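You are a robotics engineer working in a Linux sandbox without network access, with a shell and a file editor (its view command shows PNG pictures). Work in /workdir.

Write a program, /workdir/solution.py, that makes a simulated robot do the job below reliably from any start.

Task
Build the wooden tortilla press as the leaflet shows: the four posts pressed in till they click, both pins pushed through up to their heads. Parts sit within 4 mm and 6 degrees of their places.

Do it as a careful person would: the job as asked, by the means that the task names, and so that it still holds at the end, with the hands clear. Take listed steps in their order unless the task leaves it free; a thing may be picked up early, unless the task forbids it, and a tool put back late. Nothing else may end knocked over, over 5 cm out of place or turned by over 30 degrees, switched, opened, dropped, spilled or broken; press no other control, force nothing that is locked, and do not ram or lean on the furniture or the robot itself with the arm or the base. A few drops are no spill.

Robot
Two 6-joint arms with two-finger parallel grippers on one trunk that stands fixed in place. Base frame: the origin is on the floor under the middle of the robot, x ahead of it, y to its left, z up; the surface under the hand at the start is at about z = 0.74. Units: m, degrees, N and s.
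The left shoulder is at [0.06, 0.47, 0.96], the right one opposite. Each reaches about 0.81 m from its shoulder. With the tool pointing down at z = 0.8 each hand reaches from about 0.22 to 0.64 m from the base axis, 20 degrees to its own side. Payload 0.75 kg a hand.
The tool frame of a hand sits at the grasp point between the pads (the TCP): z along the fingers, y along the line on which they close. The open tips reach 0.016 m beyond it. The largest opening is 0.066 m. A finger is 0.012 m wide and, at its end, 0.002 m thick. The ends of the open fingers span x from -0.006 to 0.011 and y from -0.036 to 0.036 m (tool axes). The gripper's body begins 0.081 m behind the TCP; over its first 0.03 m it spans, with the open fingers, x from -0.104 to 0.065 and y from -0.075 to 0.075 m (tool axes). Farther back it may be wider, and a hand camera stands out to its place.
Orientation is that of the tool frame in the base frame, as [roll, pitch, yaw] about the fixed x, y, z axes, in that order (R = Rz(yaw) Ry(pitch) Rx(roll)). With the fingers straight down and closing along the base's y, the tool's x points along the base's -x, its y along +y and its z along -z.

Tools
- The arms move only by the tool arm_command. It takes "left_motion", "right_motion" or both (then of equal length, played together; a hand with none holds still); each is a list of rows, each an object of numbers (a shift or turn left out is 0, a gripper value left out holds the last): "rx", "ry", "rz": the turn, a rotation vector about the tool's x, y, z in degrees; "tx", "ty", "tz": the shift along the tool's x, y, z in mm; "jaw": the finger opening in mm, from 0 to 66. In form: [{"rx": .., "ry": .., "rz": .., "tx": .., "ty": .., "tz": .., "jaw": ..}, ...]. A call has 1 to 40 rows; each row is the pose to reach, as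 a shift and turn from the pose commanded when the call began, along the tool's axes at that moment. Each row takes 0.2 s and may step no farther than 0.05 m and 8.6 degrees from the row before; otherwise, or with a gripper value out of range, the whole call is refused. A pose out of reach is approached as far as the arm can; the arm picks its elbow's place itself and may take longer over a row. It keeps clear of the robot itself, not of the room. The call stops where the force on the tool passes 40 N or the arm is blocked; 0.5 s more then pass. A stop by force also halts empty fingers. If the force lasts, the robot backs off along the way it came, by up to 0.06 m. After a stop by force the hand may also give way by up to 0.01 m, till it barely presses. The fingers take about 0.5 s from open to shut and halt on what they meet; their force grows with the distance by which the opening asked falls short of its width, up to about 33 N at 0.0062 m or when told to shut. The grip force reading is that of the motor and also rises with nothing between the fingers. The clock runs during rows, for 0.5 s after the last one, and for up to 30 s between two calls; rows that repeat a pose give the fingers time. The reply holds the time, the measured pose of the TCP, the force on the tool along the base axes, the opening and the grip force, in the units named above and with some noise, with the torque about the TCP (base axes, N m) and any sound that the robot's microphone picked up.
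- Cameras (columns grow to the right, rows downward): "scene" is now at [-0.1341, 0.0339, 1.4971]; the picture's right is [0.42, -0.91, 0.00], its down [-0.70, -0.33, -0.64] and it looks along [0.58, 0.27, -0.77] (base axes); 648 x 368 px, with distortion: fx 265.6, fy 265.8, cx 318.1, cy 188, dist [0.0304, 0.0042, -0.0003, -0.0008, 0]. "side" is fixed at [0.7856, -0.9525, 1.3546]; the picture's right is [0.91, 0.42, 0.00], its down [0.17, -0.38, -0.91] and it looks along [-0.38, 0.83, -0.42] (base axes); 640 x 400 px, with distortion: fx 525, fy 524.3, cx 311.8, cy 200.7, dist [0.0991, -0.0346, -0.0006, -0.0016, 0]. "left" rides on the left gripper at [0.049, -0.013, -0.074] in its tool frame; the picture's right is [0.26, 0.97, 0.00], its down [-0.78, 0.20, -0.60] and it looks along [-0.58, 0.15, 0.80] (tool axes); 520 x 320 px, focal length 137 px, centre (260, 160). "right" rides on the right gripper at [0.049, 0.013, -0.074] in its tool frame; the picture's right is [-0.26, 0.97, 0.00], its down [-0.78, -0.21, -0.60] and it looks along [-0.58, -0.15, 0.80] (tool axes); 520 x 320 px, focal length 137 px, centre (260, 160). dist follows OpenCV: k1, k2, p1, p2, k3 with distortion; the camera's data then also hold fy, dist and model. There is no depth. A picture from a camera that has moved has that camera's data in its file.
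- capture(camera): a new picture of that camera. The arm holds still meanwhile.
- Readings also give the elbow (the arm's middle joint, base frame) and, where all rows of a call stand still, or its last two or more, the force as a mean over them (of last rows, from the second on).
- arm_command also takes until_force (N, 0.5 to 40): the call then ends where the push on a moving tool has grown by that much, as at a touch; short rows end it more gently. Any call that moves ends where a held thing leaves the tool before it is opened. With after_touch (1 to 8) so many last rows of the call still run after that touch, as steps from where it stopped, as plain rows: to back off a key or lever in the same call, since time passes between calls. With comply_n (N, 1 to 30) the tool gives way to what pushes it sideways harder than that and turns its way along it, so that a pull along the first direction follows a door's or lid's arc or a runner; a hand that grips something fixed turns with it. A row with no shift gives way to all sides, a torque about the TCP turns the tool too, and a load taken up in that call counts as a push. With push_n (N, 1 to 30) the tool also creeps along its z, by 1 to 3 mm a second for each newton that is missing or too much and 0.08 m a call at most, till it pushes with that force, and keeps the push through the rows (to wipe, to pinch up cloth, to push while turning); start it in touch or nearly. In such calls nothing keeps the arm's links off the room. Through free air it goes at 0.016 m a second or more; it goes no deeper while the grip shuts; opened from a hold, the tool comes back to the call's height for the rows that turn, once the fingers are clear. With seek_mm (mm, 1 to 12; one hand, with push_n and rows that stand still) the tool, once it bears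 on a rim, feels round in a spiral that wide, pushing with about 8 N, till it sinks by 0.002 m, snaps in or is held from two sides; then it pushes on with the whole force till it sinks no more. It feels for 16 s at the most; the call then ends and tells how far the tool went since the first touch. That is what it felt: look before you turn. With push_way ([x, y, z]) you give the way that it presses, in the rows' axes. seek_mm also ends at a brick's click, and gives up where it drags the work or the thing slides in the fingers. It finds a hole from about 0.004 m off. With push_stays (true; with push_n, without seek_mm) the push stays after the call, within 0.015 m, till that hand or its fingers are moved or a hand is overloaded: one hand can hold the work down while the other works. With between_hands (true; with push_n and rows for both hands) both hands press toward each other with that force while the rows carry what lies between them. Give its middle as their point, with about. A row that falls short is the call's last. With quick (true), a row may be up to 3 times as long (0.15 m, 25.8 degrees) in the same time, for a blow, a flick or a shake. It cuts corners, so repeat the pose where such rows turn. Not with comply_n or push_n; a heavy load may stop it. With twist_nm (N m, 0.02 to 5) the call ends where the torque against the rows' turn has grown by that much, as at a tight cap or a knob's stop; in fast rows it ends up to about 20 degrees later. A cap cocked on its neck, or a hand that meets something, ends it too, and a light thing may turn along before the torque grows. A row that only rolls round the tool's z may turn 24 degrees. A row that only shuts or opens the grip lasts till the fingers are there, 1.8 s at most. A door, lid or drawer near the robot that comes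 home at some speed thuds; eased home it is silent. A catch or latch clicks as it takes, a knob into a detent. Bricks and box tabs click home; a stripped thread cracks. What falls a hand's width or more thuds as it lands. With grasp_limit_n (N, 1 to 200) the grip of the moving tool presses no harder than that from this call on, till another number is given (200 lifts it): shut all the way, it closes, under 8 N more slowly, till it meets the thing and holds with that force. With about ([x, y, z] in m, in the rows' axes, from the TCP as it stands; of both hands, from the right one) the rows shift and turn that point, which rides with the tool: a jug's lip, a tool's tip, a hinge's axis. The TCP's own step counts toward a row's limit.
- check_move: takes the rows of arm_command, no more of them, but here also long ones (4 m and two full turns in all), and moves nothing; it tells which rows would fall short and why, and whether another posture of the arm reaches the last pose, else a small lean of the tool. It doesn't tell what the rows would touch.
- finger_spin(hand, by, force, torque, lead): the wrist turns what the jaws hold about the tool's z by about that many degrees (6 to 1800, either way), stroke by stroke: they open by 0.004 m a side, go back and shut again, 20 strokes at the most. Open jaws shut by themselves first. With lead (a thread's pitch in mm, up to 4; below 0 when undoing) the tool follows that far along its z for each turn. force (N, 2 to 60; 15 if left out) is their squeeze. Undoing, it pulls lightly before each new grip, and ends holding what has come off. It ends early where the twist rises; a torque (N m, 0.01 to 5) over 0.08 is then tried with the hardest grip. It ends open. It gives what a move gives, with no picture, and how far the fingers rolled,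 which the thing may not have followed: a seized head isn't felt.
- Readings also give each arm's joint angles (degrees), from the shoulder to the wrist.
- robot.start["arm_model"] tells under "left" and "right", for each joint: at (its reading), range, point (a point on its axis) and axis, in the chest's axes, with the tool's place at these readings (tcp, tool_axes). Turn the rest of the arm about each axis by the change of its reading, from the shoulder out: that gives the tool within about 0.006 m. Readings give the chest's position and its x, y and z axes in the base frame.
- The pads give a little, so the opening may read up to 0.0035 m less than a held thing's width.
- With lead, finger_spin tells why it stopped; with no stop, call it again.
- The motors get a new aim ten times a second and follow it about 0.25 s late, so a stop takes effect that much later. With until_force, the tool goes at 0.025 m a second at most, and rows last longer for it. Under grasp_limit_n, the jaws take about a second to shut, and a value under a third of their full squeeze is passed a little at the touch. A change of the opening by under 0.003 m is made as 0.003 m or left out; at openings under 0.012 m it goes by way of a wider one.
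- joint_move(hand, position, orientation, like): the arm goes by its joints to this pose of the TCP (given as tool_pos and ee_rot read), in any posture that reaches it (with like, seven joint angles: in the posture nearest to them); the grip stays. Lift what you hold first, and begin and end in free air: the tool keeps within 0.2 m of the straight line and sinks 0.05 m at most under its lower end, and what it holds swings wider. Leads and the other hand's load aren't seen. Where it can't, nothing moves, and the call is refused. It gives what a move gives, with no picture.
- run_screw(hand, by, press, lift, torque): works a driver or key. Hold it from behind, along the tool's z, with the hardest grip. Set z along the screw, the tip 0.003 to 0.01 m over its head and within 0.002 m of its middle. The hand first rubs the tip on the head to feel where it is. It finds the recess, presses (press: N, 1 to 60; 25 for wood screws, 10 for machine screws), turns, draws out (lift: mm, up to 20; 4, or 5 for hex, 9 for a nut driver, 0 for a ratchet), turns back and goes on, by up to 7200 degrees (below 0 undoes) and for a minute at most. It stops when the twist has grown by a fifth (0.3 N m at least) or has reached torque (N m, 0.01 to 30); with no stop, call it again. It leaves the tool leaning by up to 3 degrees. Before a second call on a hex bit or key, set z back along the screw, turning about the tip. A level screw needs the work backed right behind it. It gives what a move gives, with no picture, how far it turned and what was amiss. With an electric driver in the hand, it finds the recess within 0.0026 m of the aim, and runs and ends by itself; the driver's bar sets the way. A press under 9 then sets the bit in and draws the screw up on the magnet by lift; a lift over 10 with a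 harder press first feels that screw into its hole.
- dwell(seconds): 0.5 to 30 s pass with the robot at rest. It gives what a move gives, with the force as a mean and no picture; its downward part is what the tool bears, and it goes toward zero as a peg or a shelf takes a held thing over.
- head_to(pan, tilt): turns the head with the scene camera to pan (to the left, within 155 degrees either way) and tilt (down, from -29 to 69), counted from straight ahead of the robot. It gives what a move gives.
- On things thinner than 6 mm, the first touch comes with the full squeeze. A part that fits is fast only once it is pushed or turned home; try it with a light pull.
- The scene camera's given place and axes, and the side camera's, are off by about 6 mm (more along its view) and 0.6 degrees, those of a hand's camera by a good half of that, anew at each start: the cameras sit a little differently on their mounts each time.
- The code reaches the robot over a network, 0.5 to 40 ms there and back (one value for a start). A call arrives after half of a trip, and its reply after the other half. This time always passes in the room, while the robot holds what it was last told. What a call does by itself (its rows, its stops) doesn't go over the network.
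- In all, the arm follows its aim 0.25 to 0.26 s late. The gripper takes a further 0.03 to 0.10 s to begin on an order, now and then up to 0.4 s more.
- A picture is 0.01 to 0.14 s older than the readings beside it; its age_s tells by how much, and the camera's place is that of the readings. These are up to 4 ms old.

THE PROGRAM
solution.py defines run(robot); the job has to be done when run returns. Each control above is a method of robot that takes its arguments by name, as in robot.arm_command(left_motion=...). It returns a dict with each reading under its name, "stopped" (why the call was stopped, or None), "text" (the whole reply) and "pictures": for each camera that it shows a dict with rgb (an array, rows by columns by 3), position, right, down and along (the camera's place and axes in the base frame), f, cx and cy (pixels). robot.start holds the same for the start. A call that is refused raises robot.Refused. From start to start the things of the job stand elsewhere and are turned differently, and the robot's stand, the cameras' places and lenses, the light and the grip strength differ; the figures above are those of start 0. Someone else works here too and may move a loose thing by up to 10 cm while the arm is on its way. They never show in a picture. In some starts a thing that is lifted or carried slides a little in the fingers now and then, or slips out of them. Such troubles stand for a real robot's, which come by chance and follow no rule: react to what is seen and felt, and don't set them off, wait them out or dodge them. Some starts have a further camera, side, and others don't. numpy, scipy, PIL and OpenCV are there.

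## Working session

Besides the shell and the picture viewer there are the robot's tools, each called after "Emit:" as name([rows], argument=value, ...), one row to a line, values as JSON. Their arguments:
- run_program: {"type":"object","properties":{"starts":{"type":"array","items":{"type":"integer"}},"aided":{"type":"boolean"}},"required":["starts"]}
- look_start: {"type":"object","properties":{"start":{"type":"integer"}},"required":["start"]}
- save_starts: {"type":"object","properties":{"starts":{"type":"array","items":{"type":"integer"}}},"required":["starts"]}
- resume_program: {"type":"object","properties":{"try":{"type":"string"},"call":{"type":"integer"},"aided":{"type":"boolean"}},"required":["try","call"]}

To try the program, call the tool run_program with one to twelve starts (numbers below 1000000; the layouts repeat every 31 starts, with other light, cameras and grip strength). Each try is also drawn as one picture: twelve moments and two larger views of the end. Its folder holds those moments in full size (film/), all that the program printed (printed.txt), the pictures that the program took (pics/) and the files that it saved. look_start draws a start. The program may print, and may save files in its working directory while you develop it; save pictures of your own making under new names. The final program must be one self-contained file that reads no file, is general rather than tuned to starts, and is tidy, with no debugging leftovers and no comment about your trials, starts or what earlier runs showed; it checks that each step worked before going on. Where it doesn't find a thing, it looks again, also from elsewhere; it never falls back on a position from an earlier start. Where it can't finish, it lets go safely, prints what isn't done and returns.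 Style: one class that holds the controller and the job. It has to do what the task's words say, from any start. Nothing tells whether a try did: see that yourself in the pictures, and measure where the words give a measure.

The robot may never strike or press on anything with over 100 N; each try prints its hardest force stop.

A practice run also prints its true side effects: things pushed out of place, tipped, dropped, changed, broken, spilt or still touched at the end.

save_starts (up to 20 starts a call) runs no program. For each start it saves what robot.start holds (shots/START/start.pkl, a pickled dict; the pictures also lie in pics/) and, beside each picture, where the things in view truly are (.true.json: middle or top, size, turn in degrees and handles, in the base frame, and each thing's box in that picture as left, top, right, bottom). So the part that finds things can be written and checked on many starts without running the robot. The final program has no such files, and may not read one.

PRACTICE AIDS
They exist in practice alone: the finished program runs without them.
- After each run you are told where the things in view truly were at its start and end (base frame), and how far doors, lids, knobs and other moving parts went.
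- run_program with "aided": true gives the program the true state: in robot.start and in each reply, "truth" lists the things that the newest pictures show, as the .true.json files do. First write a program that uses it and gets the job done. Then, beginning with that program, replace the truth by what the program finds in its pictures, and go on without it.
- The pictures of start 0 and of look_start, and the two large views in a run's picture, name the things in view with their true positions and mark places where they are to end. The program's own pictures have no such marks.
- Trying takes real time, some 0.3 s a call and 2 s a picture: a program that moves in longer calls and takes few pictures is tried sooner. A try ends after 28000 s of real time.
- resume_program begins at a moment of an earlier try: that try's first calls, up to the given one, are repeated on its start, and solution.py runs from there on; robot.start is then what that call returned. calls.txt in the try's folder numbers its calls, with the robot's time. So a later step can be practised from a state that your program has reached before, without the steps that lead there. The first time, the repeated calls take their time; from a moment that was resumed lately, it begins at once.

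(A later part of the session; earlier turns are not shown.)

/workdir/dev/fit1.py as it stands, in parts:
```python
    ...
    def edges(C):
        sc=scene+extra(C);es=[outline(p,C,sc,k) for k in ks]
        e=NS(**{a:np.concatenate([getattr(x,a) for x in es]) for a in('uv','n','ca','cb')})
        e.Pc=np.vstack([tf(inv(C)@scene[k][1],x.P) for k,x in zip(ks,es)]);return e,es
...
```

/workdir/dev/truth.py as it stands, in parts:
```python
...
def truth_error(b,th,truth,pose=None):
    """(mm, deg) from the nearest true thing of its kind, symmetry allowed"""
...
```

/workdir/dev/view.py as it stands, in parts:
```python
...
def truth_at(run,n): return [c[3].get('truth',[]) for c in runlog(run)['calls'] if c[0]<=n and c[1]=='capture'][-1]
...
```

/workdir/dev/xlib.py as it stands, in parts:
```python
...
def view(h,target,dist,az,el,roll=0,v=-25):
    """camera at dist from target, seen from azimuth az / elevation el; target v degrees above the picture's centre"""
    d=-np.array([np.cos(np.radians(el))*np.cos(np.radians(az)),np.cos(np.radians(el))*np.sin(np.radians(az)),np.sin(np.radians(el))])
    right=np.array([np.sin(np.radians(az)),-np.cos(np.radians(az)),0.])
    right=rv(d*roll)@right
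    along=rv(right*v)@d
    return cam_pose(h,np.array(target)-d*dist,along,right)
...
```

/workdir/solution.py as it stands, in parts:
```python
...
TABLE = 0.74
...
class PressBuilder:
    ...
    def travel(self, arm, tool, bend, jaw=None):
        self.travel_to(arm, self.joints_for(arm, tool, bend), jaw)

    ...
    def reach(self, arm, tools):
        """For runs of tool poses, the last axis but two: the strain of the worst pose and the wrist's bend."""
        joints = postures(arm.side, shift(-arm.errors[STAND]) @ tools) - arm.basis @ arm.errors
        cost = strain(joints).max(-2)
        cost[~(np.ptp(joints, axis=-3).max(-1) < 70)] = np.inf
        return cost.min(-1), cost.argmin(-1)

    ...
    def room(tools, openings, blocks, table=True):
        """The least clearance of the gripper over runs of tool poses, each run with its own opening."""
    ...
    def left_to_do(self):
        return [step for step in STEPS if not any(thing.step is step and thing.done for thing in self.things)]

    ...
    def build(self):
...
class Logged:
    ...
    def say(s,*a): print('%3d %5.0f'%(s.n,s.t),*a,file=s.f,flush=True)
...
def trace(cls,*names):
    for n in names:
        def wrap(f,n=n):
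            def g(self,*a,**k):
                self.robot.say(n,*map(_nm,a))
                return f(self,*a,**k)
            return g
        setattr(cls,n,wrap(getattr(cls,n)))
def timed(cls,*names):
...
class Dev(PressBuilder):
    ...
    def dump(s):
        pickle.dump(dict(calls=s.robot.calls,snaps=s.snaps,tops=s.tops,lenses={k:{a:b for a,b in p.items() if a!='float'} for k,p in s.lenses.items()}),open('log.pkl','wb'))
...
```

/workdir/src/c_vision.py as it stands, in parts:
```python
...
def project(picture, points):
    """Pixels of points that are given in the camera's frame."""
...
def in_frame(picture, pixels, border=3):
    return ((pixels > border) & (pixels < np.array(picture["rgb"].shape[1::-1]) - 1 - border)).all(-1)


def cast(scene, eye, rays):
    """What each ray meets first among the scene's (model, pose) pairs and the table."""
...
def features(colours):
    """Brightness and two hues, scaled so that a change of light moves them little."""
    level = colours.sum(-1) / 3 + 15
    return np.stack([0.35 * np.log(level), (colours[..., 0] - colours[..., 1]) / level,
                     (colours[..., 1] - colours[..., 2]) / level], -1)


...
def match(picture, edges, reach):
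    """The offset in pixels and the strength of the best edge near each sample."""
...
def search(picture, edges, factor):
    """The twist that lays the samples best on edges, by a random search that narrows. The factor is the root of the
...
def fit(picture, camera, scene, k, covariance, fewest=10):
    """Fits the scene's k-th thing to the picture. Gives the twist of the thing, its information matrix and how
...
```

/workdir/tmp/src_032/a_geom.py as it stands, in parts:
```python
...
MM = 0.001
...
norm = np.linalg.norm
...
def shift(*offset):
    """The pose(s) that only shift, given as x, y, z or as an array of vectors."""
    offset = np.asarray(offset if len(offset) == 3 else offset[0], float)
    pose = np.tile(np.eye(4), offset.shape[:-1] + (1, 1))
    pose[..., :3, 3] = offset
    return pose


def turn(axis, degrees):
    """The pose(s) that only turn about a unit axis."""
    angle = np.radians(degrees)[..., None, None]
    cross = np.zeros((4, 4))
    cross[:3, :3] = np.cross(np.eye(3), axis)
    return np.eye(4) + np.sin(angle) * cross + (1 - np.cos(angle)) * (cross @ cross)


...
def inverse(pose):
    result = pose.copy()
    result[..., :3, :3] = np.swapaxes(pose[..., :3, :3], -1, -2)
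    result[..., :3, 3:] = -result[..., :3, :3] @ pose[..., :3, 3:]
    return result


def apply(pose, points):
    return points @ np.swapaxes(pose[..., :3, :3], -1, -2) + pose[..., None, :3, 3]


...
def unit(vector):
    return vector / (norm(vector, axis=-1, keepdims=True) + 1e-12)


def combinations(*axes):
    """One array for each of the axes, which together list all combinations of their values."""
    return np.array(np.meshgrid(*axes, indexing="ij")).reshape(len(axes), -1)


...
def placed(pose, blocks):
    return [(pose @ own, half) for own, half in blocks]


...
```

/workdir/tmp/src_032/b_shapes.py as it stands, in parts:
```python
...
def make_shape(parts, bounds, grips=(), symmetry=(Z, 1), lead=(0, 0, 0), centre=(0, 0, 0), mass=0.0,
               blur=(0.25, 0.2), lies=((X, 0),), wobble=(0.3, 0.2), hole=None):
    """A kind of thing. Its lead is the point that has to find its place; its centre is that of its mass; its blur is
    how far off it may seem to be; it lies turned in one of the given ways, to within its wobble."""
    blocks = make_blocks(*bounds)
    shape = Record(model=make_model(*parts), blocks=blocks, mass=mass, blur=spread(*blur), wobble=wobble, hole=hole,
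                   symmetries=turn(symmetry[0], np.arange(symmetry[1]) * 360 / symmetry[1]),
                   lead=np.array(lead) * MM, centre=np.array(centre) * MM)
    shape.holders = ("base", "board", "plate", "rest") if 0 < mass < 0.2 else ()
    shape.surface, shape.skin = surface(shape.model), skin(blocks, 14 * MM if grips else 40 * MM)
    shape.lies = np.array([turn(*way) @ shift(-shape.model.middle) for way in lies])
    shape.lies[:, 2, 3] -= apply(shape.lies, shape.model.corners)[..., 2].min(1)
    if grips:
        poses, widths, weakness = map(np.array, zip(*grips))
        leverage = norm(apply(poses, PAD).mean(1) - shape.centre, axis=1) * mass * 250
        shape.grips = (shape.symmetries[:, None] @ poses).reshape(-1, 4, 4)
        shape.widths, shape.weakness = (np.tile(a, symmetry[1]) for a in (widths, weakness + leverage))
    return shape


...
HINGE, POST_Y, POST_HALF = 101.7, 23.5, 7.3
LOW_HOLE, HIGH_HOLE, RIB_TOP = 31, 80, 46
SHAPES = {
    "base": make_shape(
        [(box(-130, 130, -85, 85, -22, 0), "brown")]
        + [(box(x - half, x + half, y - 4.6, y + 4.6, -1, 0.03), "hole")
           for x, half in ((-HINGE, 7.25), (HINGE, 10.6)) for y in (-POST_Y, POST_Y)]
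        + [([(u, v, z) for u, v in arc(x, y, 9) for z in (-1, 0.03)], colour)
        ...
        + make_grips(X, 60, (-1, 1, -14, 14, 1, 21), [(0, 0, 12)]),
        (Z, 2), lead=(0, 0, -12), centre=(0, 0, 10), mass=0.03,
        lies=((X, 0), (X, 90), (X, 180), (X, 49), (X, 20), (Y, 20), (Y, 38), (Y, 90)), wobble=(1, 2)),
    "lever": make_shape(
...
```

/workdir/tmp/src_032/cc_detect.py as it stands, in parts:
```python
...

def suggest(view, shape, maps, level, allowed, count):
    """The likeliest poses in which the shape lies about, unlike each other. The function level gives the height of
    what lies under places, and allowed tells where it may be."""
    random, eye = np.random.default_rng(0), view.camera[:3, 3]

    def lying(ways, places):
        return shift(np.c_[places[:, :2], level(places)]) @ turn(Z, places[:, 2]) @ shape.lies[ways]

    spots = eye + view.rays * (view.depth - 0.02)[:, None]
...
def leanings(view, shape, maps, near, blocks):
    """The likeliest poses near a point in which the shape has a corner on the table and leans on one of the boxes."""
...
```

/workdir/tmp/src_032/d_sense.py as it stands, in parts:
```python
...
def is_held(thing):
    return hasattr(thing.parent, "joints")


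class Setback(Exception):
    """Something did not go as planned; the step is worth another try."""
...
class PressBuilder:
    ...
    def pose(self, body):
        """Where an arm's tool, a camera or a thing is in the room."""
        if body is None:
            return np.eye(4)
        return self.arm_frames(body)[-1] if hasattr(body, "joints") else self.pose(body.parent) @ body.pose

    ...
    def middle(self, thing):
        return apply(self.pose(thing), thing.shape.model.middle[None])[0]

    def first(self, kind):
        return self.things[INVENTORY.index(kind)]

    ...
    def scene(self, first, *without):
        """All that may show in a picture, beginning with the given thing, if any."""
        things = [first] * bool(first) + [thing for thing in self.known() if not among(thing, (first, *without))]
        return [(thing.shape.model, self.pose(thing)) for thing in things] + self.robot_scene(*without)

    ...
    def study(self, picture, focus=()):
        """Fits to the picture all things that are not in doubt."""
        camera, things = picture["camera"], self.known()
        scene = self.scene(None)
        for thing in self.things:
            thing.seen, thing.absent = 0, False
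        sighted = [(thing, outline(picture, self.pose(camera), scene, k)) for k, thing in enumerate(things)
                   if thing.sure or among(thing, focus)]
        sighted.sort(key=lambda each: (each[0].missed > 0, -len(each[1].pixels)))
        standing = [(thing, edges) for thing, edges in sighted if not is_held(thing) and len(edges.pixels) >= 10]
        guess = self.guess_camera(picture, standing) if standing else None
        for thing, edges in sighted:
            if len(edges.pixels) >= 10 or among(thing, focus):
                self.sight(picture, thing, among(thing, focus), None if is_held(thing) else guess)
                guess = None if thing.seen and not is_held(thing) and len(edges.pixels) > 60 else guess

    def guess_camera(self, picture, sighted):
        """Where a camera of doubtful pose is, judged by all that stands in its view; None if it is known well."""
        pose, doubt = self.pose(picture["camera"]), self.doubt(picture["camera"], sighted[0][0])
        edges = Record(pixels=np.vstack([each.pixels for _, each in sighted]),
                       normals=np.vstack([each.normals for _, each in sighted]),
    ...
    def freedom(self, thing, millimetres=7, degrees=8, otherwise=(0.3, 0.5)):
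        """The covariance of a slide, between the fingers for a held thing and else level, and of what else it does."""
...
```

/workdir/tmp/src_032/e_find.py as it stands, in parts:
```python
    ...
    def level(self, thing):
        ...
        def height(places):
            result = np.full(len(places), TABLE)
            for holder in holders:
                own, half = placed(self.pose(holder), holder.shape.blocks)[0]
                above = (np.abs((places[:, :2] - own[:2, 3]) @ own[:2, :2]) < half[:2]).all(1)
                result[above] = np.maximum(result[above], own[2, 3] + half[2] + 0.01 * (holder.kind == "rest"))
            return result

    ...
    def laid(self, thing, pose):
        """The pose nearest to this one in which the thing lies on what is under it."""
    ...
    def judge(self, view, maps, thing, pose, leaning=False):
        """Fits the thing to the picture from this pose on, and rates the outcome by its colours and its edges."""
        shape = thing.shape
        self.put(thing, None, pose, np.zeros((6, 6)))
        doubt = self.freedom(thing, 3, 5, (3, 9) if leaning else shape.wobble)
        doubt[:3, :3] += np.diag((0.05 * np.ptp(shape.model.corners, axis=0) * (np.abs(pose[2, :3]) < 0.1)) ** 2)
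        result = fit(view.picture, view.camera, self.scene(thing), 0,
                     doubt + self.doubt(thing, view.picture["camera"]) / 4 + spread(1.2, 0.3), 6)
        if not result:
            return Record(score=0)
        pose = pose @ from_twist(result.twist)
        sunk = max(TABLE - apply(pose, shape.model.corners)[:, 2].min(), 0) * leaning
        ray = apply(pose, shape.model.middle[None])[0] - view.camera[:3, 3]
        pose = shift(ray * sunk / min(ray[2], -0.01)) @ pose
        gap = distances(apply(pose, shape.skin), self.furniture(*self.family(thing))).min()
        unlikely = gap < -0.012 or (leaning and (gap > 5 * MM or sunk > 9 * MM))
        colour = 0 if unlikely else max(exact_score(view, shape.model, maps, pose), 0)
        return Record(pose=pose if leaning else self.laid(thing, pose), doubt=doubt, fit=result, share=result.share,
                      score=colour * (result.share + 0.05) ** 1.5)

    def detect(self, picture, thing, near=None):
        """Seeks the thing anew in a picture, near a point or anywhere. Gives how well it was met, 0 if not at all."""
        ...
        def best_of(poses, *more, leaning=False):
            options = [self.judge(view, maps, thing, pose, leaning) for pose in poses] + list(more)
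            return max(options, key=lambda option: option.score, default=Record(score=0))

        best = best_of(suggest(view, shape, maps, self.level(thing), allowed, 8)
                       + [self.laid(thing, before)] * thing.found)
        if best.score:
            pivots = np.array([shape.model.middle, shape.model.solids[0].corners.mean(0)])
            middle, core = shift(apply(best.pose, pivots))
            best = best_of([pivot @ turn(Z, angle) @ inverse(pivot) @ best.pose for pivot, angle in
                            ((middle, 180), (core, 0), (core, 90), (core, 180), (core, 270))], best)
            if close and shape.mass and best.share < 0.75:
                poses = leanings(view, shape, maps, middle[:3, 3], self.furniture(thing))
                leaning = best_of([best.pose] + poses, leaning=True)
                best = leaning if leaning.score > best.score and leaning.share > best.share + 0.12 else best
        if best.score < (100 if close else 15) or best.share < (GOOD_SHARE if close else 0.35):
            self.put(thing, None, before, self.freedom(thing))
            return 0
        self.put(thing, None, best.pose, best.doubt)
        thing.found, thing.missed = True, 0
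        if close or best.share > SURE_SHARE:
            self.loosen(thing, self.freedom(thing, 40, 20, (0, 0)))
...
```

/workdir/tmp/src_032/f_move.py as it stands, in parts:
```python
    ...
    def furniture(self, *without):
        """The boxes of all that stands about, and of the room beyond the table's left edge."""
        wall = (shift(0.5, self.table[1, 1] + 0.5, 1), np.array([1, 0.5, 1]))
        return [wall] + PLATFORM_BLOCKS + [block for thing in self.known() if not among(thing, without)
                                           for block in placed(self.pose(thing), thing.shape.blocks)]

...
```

```bash
cd /workdir && cat > tmp/e.py <<'EOF'
from dev.sub import *
sub('''              blur=(0.25, 0.2), lies=((X, 0),), wobble=(0.3, 0.2), hole=None):
    """A kind of thing. Its lead is the point that has to find its place; its centre is that of its mass; its blur is
    how far off it may seem to be; it lies turned in one of the given ways, to within its wobble."""''',
'''              blur=(0.25, 0.2), lies=((X, 0),), wobble=(0.3, 0.2), hole=None, twins=()):
    """A kind of thing. Its lead is the point that has to find its place; its centre is that of its mass; its blur is
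    how far off it may seem to be; it lies turned in one of the given ways, to within its wobble; its twins are the
    other poses in which it looks nearly the same."""''')
sub('''lead=np.array(lead) * MM, centre=np.array(centre) * MM)''','''lead=np.array(lead) * MM, centre=np.array(centre) * MM, twins=(np.eye(4), *twins))''')
sub('''LOW_HOLE, HIGH_HOLE, RIB_TOP = 31, 80, 46
''','''LOW_HOLE, HIGH_HOLE, RIB_TOP = 31, 80, 46
OVERTURNED = shift(0, 0, 22 * MM) @ turn(X, 180)
''')
sub('''centre=(0, 0, 10), mass=0.03,
''','''centre=(0, 0, 10), mass=0.03, twins=[OVERTURNED],
''')
s=open('/workdir/src/cc_detect.py').read()
s=s.replace('''def suggest(view''','''def upside_down(picture, camera, scene):
    """Whether the scene's first thing is the block, and has its pale tenon on the other face than its pose says."""
    (model, pose), eye = scene[0], camera[:3, 3]
    sight = apply(inverse(pose), eye[None])[0] - 11 * MM * Z
    if model is not SHAPES["block"].model or norm(sight) > 0.3 or abs(unit(sight)[2]) < 0.45:
        return False
    x, y = combinations(range(-27, 28, 2), range(-12, 13, 2))
    points = apply(pose, np.c_[x, y, np.full(len(x), 22 * (sight[2] > 0))] * MM)
    pixels = project(picture, apply(inverse(camera), points))
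    shows = in_frame(picture, pixels) & (cast(scene, eye, unit(points - eye)).thing == 0)
    tenon = ((np.abs(x) < 13) & (np.abs(y) < 3))[shows]
    if tenon.sum() < 18:
        return False
    hues = features(picture["rgb"][tuple(pixels[shows, ::-1].round().astype(int).T)].astype(float))[:, 2]
    yellowness = np.median(hues[tenon]) / max(np.percentile(hues, 80), 0.1)
    return yellowness < 0.68 if sight[2] > 0 else yellowness > 0.88


def suggest(view''')
open('/workdir/src/cc_detect.py','w').write(s)
sub('''        return Record(pose=pose if leaning else self.laid(thing, pose), doubt=doubt, fit=result, share=result.share,
                      score=colour * (result.share + 0.05) ** 1.5)''',
'''        share = result.share / (1 + upside_down(view.picture, view.camera, [(shape.model, pose)] + scene[1:]))
        return Record(pose=pose if leaning else self.laid(thing, pose), doubt=doubt, fit=result, share=share,
                      score=colour * (share + 0.05) ** 1.5)''')
sub('''        doubt = self.freedom(thing, 3, 5, (3, 9) if leaning else shape.wobble)
''','''        scene, doubt = self.scene(thing), self.freedom(thing, 3, 5, (3, 9) if leaning else shape.wobble)
''')
sub('''        result = fit(view.picture, view.camera, self.scene(thing), 0,
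''','''        result = fit(view.picture, view.camera, scene, 0,
''')
sub('''                poses = leanings(view, shape, maps, middle[:3, 3], self.furniture(thing))
                leaning = best_of([best.pose] + poses, leaning=True)''',
'''                poses = [best.pose] + leanings(view, shape, maps, middle[:3, 3], self.furniture(thing))
                leaning = best_of([pose @ twin for pose in poses for twin in shape.twins], leaning=True)''')
sub('''                guess = None if thing.seen and not is_held(thing) and len(edges.pixels) > 60 else guess
''','''                guess = None if thing.seen and not is_held(thing) and len(edges.pixels) > 60 else guess
        for thing in focus:
            if thing.seen and upside_down(picture, self.pose(camera), self.scene(thing)):
                thing.pose, thing.sure, self.job = thing.pose @ OVERTURNED, False, None
                raise Setback("the block is upside down")
''')
sub('''                own, half = placed(self.pose(holder), holder.shape.blocks)[0]
                above = (np.abs((places[:, :2] - own[:2, 3]) @ own[:2, :2]) < half[:2]).all(1)
                result[above] = np.maximum(result[above], own[2, 3] + half[2] + 0.01 * (holder.kind == "rest"))
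''','''                rails = holder.kind == "rest"
                for own, half in placed(self.pose(holder), holder.shape.blocks[:1 if rails else None]):
                    above = (np.abs((places[:, :2] - own[:2, 3]) @ own[:2, :2]) < half[:2]).all(1)
                    result[above] = np.maximum(result[above], own[2, 3] + half[2] + 0.01 * rails)
''')
EOF
./py tmp/e.py && cat > tmp/redet.py <<'EOF'
from dev.view import *
from multiprocessing import Pool
import re
KIND=os.environ.get('K','block')
def one(a):
    run,n,old,near=a
    b,p,foc=at(run,n);t=b.first(KIND)
    if is_held(t) or p['camera'] is b.cameras['scene']: return None
    b.study(p);t0=time.process_time();sh=b.detect(p,t,b.middle(t) if near else None);t0=time.process_time()-t0
    return run,n,old,sh,truth_error(b,t,truth_at(run,n)),b.pose(t)[:3,2],t0
if __name__=='__main__':
    jobs=[]
    for r in sys.argv[1:]:
        for l in open(f'runs/{r}/log.txt'):
            m=re.match(r' *(\d+) +\d+ +detect '+KIND+r' (.*)',l)
            if m and float(m[2][:4])>0: jobs.append((r,int(m[1]),m[2],False))
    R=[r for r in Pool(2).map(one,jobs) if r];print(len(R),'cpu',np.mean([r[-1] for r in R]),max(r[-1] for r in R))
    for r in R:
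        m=re.search(r'\[(\d+)mm (\d+)d\]',r[2]);o=(int(m[1]),int(m[2])) if m else None
        if abs(float(r[2][:4])-r[3])>.08 or (o and o[0]<900 and (o[0]>7 or o[1]>10 or r[4][0]>7 or r[4][1]>10)): print(r[0],r[1],'old',r[2][:4],o,'new %.2f'%r[3],np.round(r[4]),r[5].round(1))
EOF
./py tmp/redet.py 035_start{14,16,18,20,23,24}
```

```text
95 cpu 0.9762233536105265 2.751075424
035_start14 65 old 0.64 (20, 178) new 0.70 [10. 95.] [-0.3  0.9 -0.1]
035_start14 238 old 0.93 (17, 26) new 0.86 [ 17. 108.] [-0.3 -0.7  0.7]
035_start14 240 old 0.72 (9, 134) new 0.87 [2. 8.] [ 0.2 -0.3 -0.9]
035_start14 261 old 0.76 (10, 55) new 0.77 [10. 55.] [-0.4  0.   0.9]
035_start14 263 old 0.76 (10, 55) new 0.76 [10. 55.] [-0.4  0.   0.9]
035_start14 274 old 0.86 (2, 24) new 0.87 [ 2. 23.] [-0.1  1.   0.2]
035_start16 20 old 0.99 (2, 1) new 0.88 [2. 1.] [0. 0. 1.]
035_start16 44 old 0.75 (12, 139) new 0.91 [30. 83.] [ 0. -0. -1.]
035_start16 46 old 0.55 (11, 159) new 0.88 [ 2. 11.] [-0.3  0.  -0.9]
035_start16 48 old 0.52 (11, 158) new 0.49 [ 15. 110.] [ 0.2 -0.7  0.7]
035_start16 50 old 0.71 (3, 113) new 0.75 [ 2. 14.] [-0.3  0.1 -1. ]
035_start16 52 old 0.51 (11, 159) new 0.67 [  5. 112.] [-0.1 -0.8  0.6]
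035_start16 54 old 0.88 (8, 139) new 0.81 [ 1. 11.] [-0.4  0.  -0.9]
035_start16 105 old 0.58 (12, 180) new 0.93 [3. 1.] [-0.  0. -1.]
035_start16 242 old 1.00 (21, 89) new 0.92 [12.  1.] [-0.9  0.5 -0. ]
035_start18 43 old 0.95 (4, 38) new 0.95 [ 4. 38.] [-0.2 -1.  -0. ]
035_start20 279 old 0.82 (2, 3) new 0.57 [26. 89.] [-0. -0.  1.]
035_start23 40 old 0.78 (5, 3) new 0.86 [5. 3.] [ 0.7 -0.1  0.7]
035_start23 56 old 0.86 (10, 1) new 0.87 [10.  1.] [ 1.  -0.1 -0. ]
035_start23 58 old 0.87 (8, 2) new 0.88 [8. 1.] [ 1.  -0.1 -0. ]
035_start24 122 old 0.83 (8, 42) new 0.91 [12.  0.] [-0.4 -0.9  0. ]
035_start24 168 old 0.75 (6, 3) new 0.73 [ 9. 11.] [ 0.4 -0.9  0. ]
035_start24 170 old 0.73 (7, 3) new 0.73 [7. 3.] [ 0.2 -1.   0. ]
035_start24 269 old 0.66 (3, 45) new 0.94 [4. 3.] [ 0.6 -0.4  0.7]
```

```bash
cd /workdir && cat > tmp/redet.py <<'EOF'
from dev.view import *
from multiprocessing import Pool
import re
KIND=os.environ.get('K','block')
if os.environ.get('TW'):
    n=int(os.environ['TW']);SHAPES['block'].twins=shift(0,0,.011)@turn(X,np.arange(n)*360/n)@shift(0,0,-.011)
def one(a):
    run,n,old,near=a
    b,p,foc=at(run,n);t=b.first(KIND)
    if is_held(t) or p['camera'] is b.cameras['scene']: return None
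    near=b.middle(t) if near else None
    b.study(p);t0=time.process_time();sh=b.detect(p,t,near);t0=time.process_time()-t0
    return run,n,old,sh,truth_error(b,t,truth_at(run,n)),b.pose(t)[:3,2],t0
if __name__=='__main__':
    jobs=[]
    for r in sys.argv[1:]:
        conf=False
        for l in open(f'runs/{r}/log.txt'):
            if ' confirm ' in l: conf=True
            m=re.match(r' *(\d+) +\d+ +detect '+KIND+r' (.*)',l)
            if m and float(m[2][:4])>0: jobs.append((r,int(m[1]),m[2],conf))
            if m and float(m[2][:4])==0: conf=False
    R=[r for r in Pool(2).map(one,jobs) if r];print(len(R),'cpu',np.mean([r[-1] for r in R]),max(r[-1] for r in R))
    for r in R:
        m=re.search(r'\[(\d+)mm (\d+)d\]',r[2]);o=(int(m[1]),int(m[2])) if m else None
        if (o and o[0]<900 and (o[1]>10 or r[4][1]>10)): print(r[0][4:],r[1],'old',r[2][:4],o,'new %.2f'%r[3],np.round(r[4]),r[5].round(1))
EOF
./py tmp/redet.py 035_start{14,16,18,20,23,24}; TW=8 ./py tmp/redet.py 035_start{14,16,18,20,23,24}
```

```text
95 cpu 1.0177367517052631 2.8167295649999997
start14 65 old 0.64 (20, 178) new 0.64 [ 20. 178.] [-0.  0. -1.]
start14 238 old 0.93 (17, 26) new 0.86 [ 17. 108.] [-0.3 -0.7  0.7]
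start14 240 old 0.72 (9, 134) new 0.87 [1. 8.] [ 0.2 -0.3 -0.9]
start14 261 old 0.76 (10, 55) new 0.76 [10. 56.] [-0.3  0.   0.9]
start14 263 old 0.76 (10, 55) new 0.76 [10. 55.] [-0.4  0.   0.9]
start14 274 old 0.86 (2, 24) new 0.86 [ 2. 24.] [-0.1  1.   0.2]
start16 44 old 0.75 (12, 139) new 0.75 [ 12. 139.] [-0.2  0.3  0.9]
start16 46 old 0.55 (11, 159) new 0.89 [ 2. 11.] [-0.3  0.  -0.9]
start16 48 old 0.52 (11, 158) new 0.49 [ 16. 110.] [ 0.2 -0.7  0.7]
start16 50 old 0.71 (3, 113) new 0.72 [  2. 113.] [-0.1 -0.8  0.6]
start16 52 old 0.51 (11, 159) new 0.55 [ 16. 111.] [ 0.2 -0.7  0.7]
start16 54 old 0.88 (8, 139) new 0.84 [ 1. 11.] [-0.4  0.  -0.9]
start16 105 old 0.58 (12, 180) new 0.00 [148.  51.] [-0.4 -0.  -0.9]
start16 242 old 1.00 (21, 89) new 1.00 [21. 89.] [ 0.9 -0.5  0. ]
start18 43 old 0.95 (4, 38) new 0.95 [ 4. 38.] [-0.2 -1.  -0. ]
start20 41 old 0.95 (2, 4) new 0.72 [ 8. 45.] [-0.  0.  1.]
start24 122 old 0.83 (8, 42) new 0.83 [ 8. 42.] [-0.5 -0.6  0.6]
start24 269 old 0.66 (3, 45) new 0.66 [ 3. 45.] [0. 0. 1.]
95 cpu 1.1337261114210528 2.860167152
start14 65 old 0.64 (20, 178) new 0.64 [ 20. 178.] [-0.  0. -1.]
start14 238 old 0.93 (17, 26) new 0.86 [ 17. 108.] [-0.3 -0.7  0.7]
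start14 240 old 0.72 (9, 134) new 0.87 [1. 8.] [ 0.2 -0.3 -0.9]
start14 261 old 0.76 (10, 55) new 0.76 [10. 56.] [-0.3  0.   0.9]
start14 263 old 0.76 (10, 55) new 0.76 [10. 55.] [-0.4  0.   0.9]
start14 274 old 0.86 (2, 24) new 0.86 [ 2. 24.] [-0.1  1.   0.2]
start16 44 old 0.75 (12, 139) new 0.75 [ 12. 139.] [-0.2  0.3  0.9]
start16 46 old 0.55 (11, 159) new 0.89 [ 2. 11.] [-0.3  0.  -0.9]
start16 48 old 0.52 (11, 158) new 0.87 [ 3. 10.] [-0.4  0.  -0.9]
start16 50 old 0.71 (3, 113) new 0.72 [  2. 113.] [-0.1 -0.8  0.6]
start16 52 old 0.51 (11, 159) new 0.88 [ 4. 11.] [-0.3  0.  -0.9]
start16 54 old 0.88 (8, 139) new 0.84 [ 1. 11.] [-0.4  0.  -0.9]
start16 105 old 0.58 (12, 180) new 0.00 [148.  51.] [-0.4 -0.  -0.9]
start16 242 old 1.00 (21, 89) new 1.00 [21. 89.] [ 0.9 -0.5  0. ]
start18 43 old 0.95 (4, 38) new 0.95 [ 4. 38.] [-0.2 -1.  -0. ]
start24 122 old 0.83 (8, 42) new 0.83 [ 8. 42.] [-0.5 -0.6  0.6]
start24 269 old 0.66 (3, 45) new 0.95 [5. 2.] [ 0.6 -0.4  0.7]
```

```bash
cd /workdir && cat > tmp/e.py <<'EOF'
from dev.sub import *
sub("hole=None, twins=()):","hole=None, twins=(np.eye(4),)):")
sub('''its twins are the
    other poses in which it looks nearly the same."""''','''its twins are the
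    poses that it may be mistaken for."""''')
sub("twins=(np.eye(4), *twins))","twins=twins)")
sub("OVERTURNED = shift(0, 0, 22 * MM) @ turn(X, 180)\n","BLOCK_ROLLS = shift(0, 0, 11 * MM) @ turn(X, range(0, 360, 45)) @ shift(0, 0, -11 * MM)\n")
sub("twins=[OVERTURNED],","twins=BLOCK_ROLLS,")
sub("thing.pose @ OVERTURNED, False","thing.pose @ BLOCK_ROLLS[4], False")
EOF
./py tmp/e.py && cat > dev/e9.py <<'EOF'

class Faulty(Dev):
    """practice only: the block is dropped tenon up and misjudged; late parts fall shortly after the lift"""
    def __init__(s,robot):
        Dev.__init__(s,robot);F.rnd=np.random.default_rng(int(abs(sum(robot.start['left_tool_pos']))*1e6))
    def pick(s,part,hold):
        i=[k for k,t in enumerate(s.things) if t is part][0];first=i not in F.seen;F.seen.add(i)
        if first and part.kind in('lever','pin','plate') and F.rnd.random()<(.3 if part.kind=='plate' else .8): F.due=int(F.rnd.integers(5,17))
        try: Dev.pick(s,part,hold)
        except Setback: F.due=None;raise
        if part.kind=='block' and first and hold.width<.05:
            arm=hold.arm;rnd=F.rnd;n=4000;R=shift(np.c_[rnd.uniform(.33,.55,n),rnd.uniform(-.25,.45,n),TABLE+rnd.uniform(.07,.12,n)])
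            R[:,:3,:3]=Rotation.random(n,random_state=int(rnd.integers(1e6))).as_matrix()
            tools=R@inverse(part.pose);cost,bends=s.reach(arm,tools[:,None])
            ok=np.flatnonzero((cost<3)&(tools[:,2,2]<0.2))[:300];ok=ok[s.room(tools[ok,None],np.full(len(ok),.066),s.furniture(part))>.008]
            if len(ok):
                k=ok[np.argmin(R[ok,2,2]+.3*rnd.random(len(ok)))];s.travel(arm,tools[k],bends[k]);s.say('INJECT drop block',R[k,:3,3]*1e3,'z',R[k,:3,2].round(2))
                Dev.command(s,arm,[arm.aim],arm.width+0.025);Dev.command(s,arm,[arm.aim],0)
        elif part.kind=='block' and not F.moved and F.rnd.random()<.6:
            F.moved=True;part.pose=part.pose@BLOCK_ROLLS[4];s.say('INJECT misjudged block')
    def command(s,arm,aims,jaw=None):
        if F.due is not None and arm.held and jaw is None:
            if len(aims)>=F.due:
                k,F.due=F.due,None;Dev.command(s,arm,aims[:k]);s.say('INJECT drop',arm.held.kind,s.middle(arm.held)*1e3)
                Dev.command(s,arm,[arm.aim],arm.width+0.025);Dev.command(s,arm,[arm.aim],0);return
            F.due-=len(aims)
        Dev.command(s,arm,aims,jaw)
    def enter(s,job):
        F.due=None;return Dev.enter(s,job)
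F=Record(due=None,seen=set(),moved=False)
trace(PressBuilder,'pick','hand_over','approach','enter','press','lower','slide','regrip','set_down','recover','locate','confirm','take_stock','calibrate','finish','release','withdraw','nudge','show','spot')
timed(PressBuilder,'plan_drag','onward','plan_pick','plan_handover','detect','study','inspect','set_down')
def run(robot):
    try:
        b=Faulty(robot);b.build();b.say('END',[s.name for s in b.left_to_do()])
    except Exception: b.say('CRASH',traceback.format_exc());print('CRASH')
    b.dump()
EOF
./mk && ./py dev/lint.py solution.py -l | grep -v 'unused local'; ./mkdev dev/e9.py && ./py -c "import solution"; cat dev/rep.sh
```

```text
self attrs undefined set()
methods unused set()
fields unused set()
#!/bin/bash
# dev/rep.sh RUN : short report of a batch
for d in runs/$1_start*; do echo "== $d $(grep -E ' END' $d/log.txt) drags $(grep -cE '^ *[0-9]+ +[0-9]+ drag' $d/log.txt) regrips $(grep -c ' regrip ' $d/log.txt | head -1)"; grep -E "SETBACK|CRASH|INJECT|!!" $d/log.txt | grep -v "snap" | cut -c1-170; done
```

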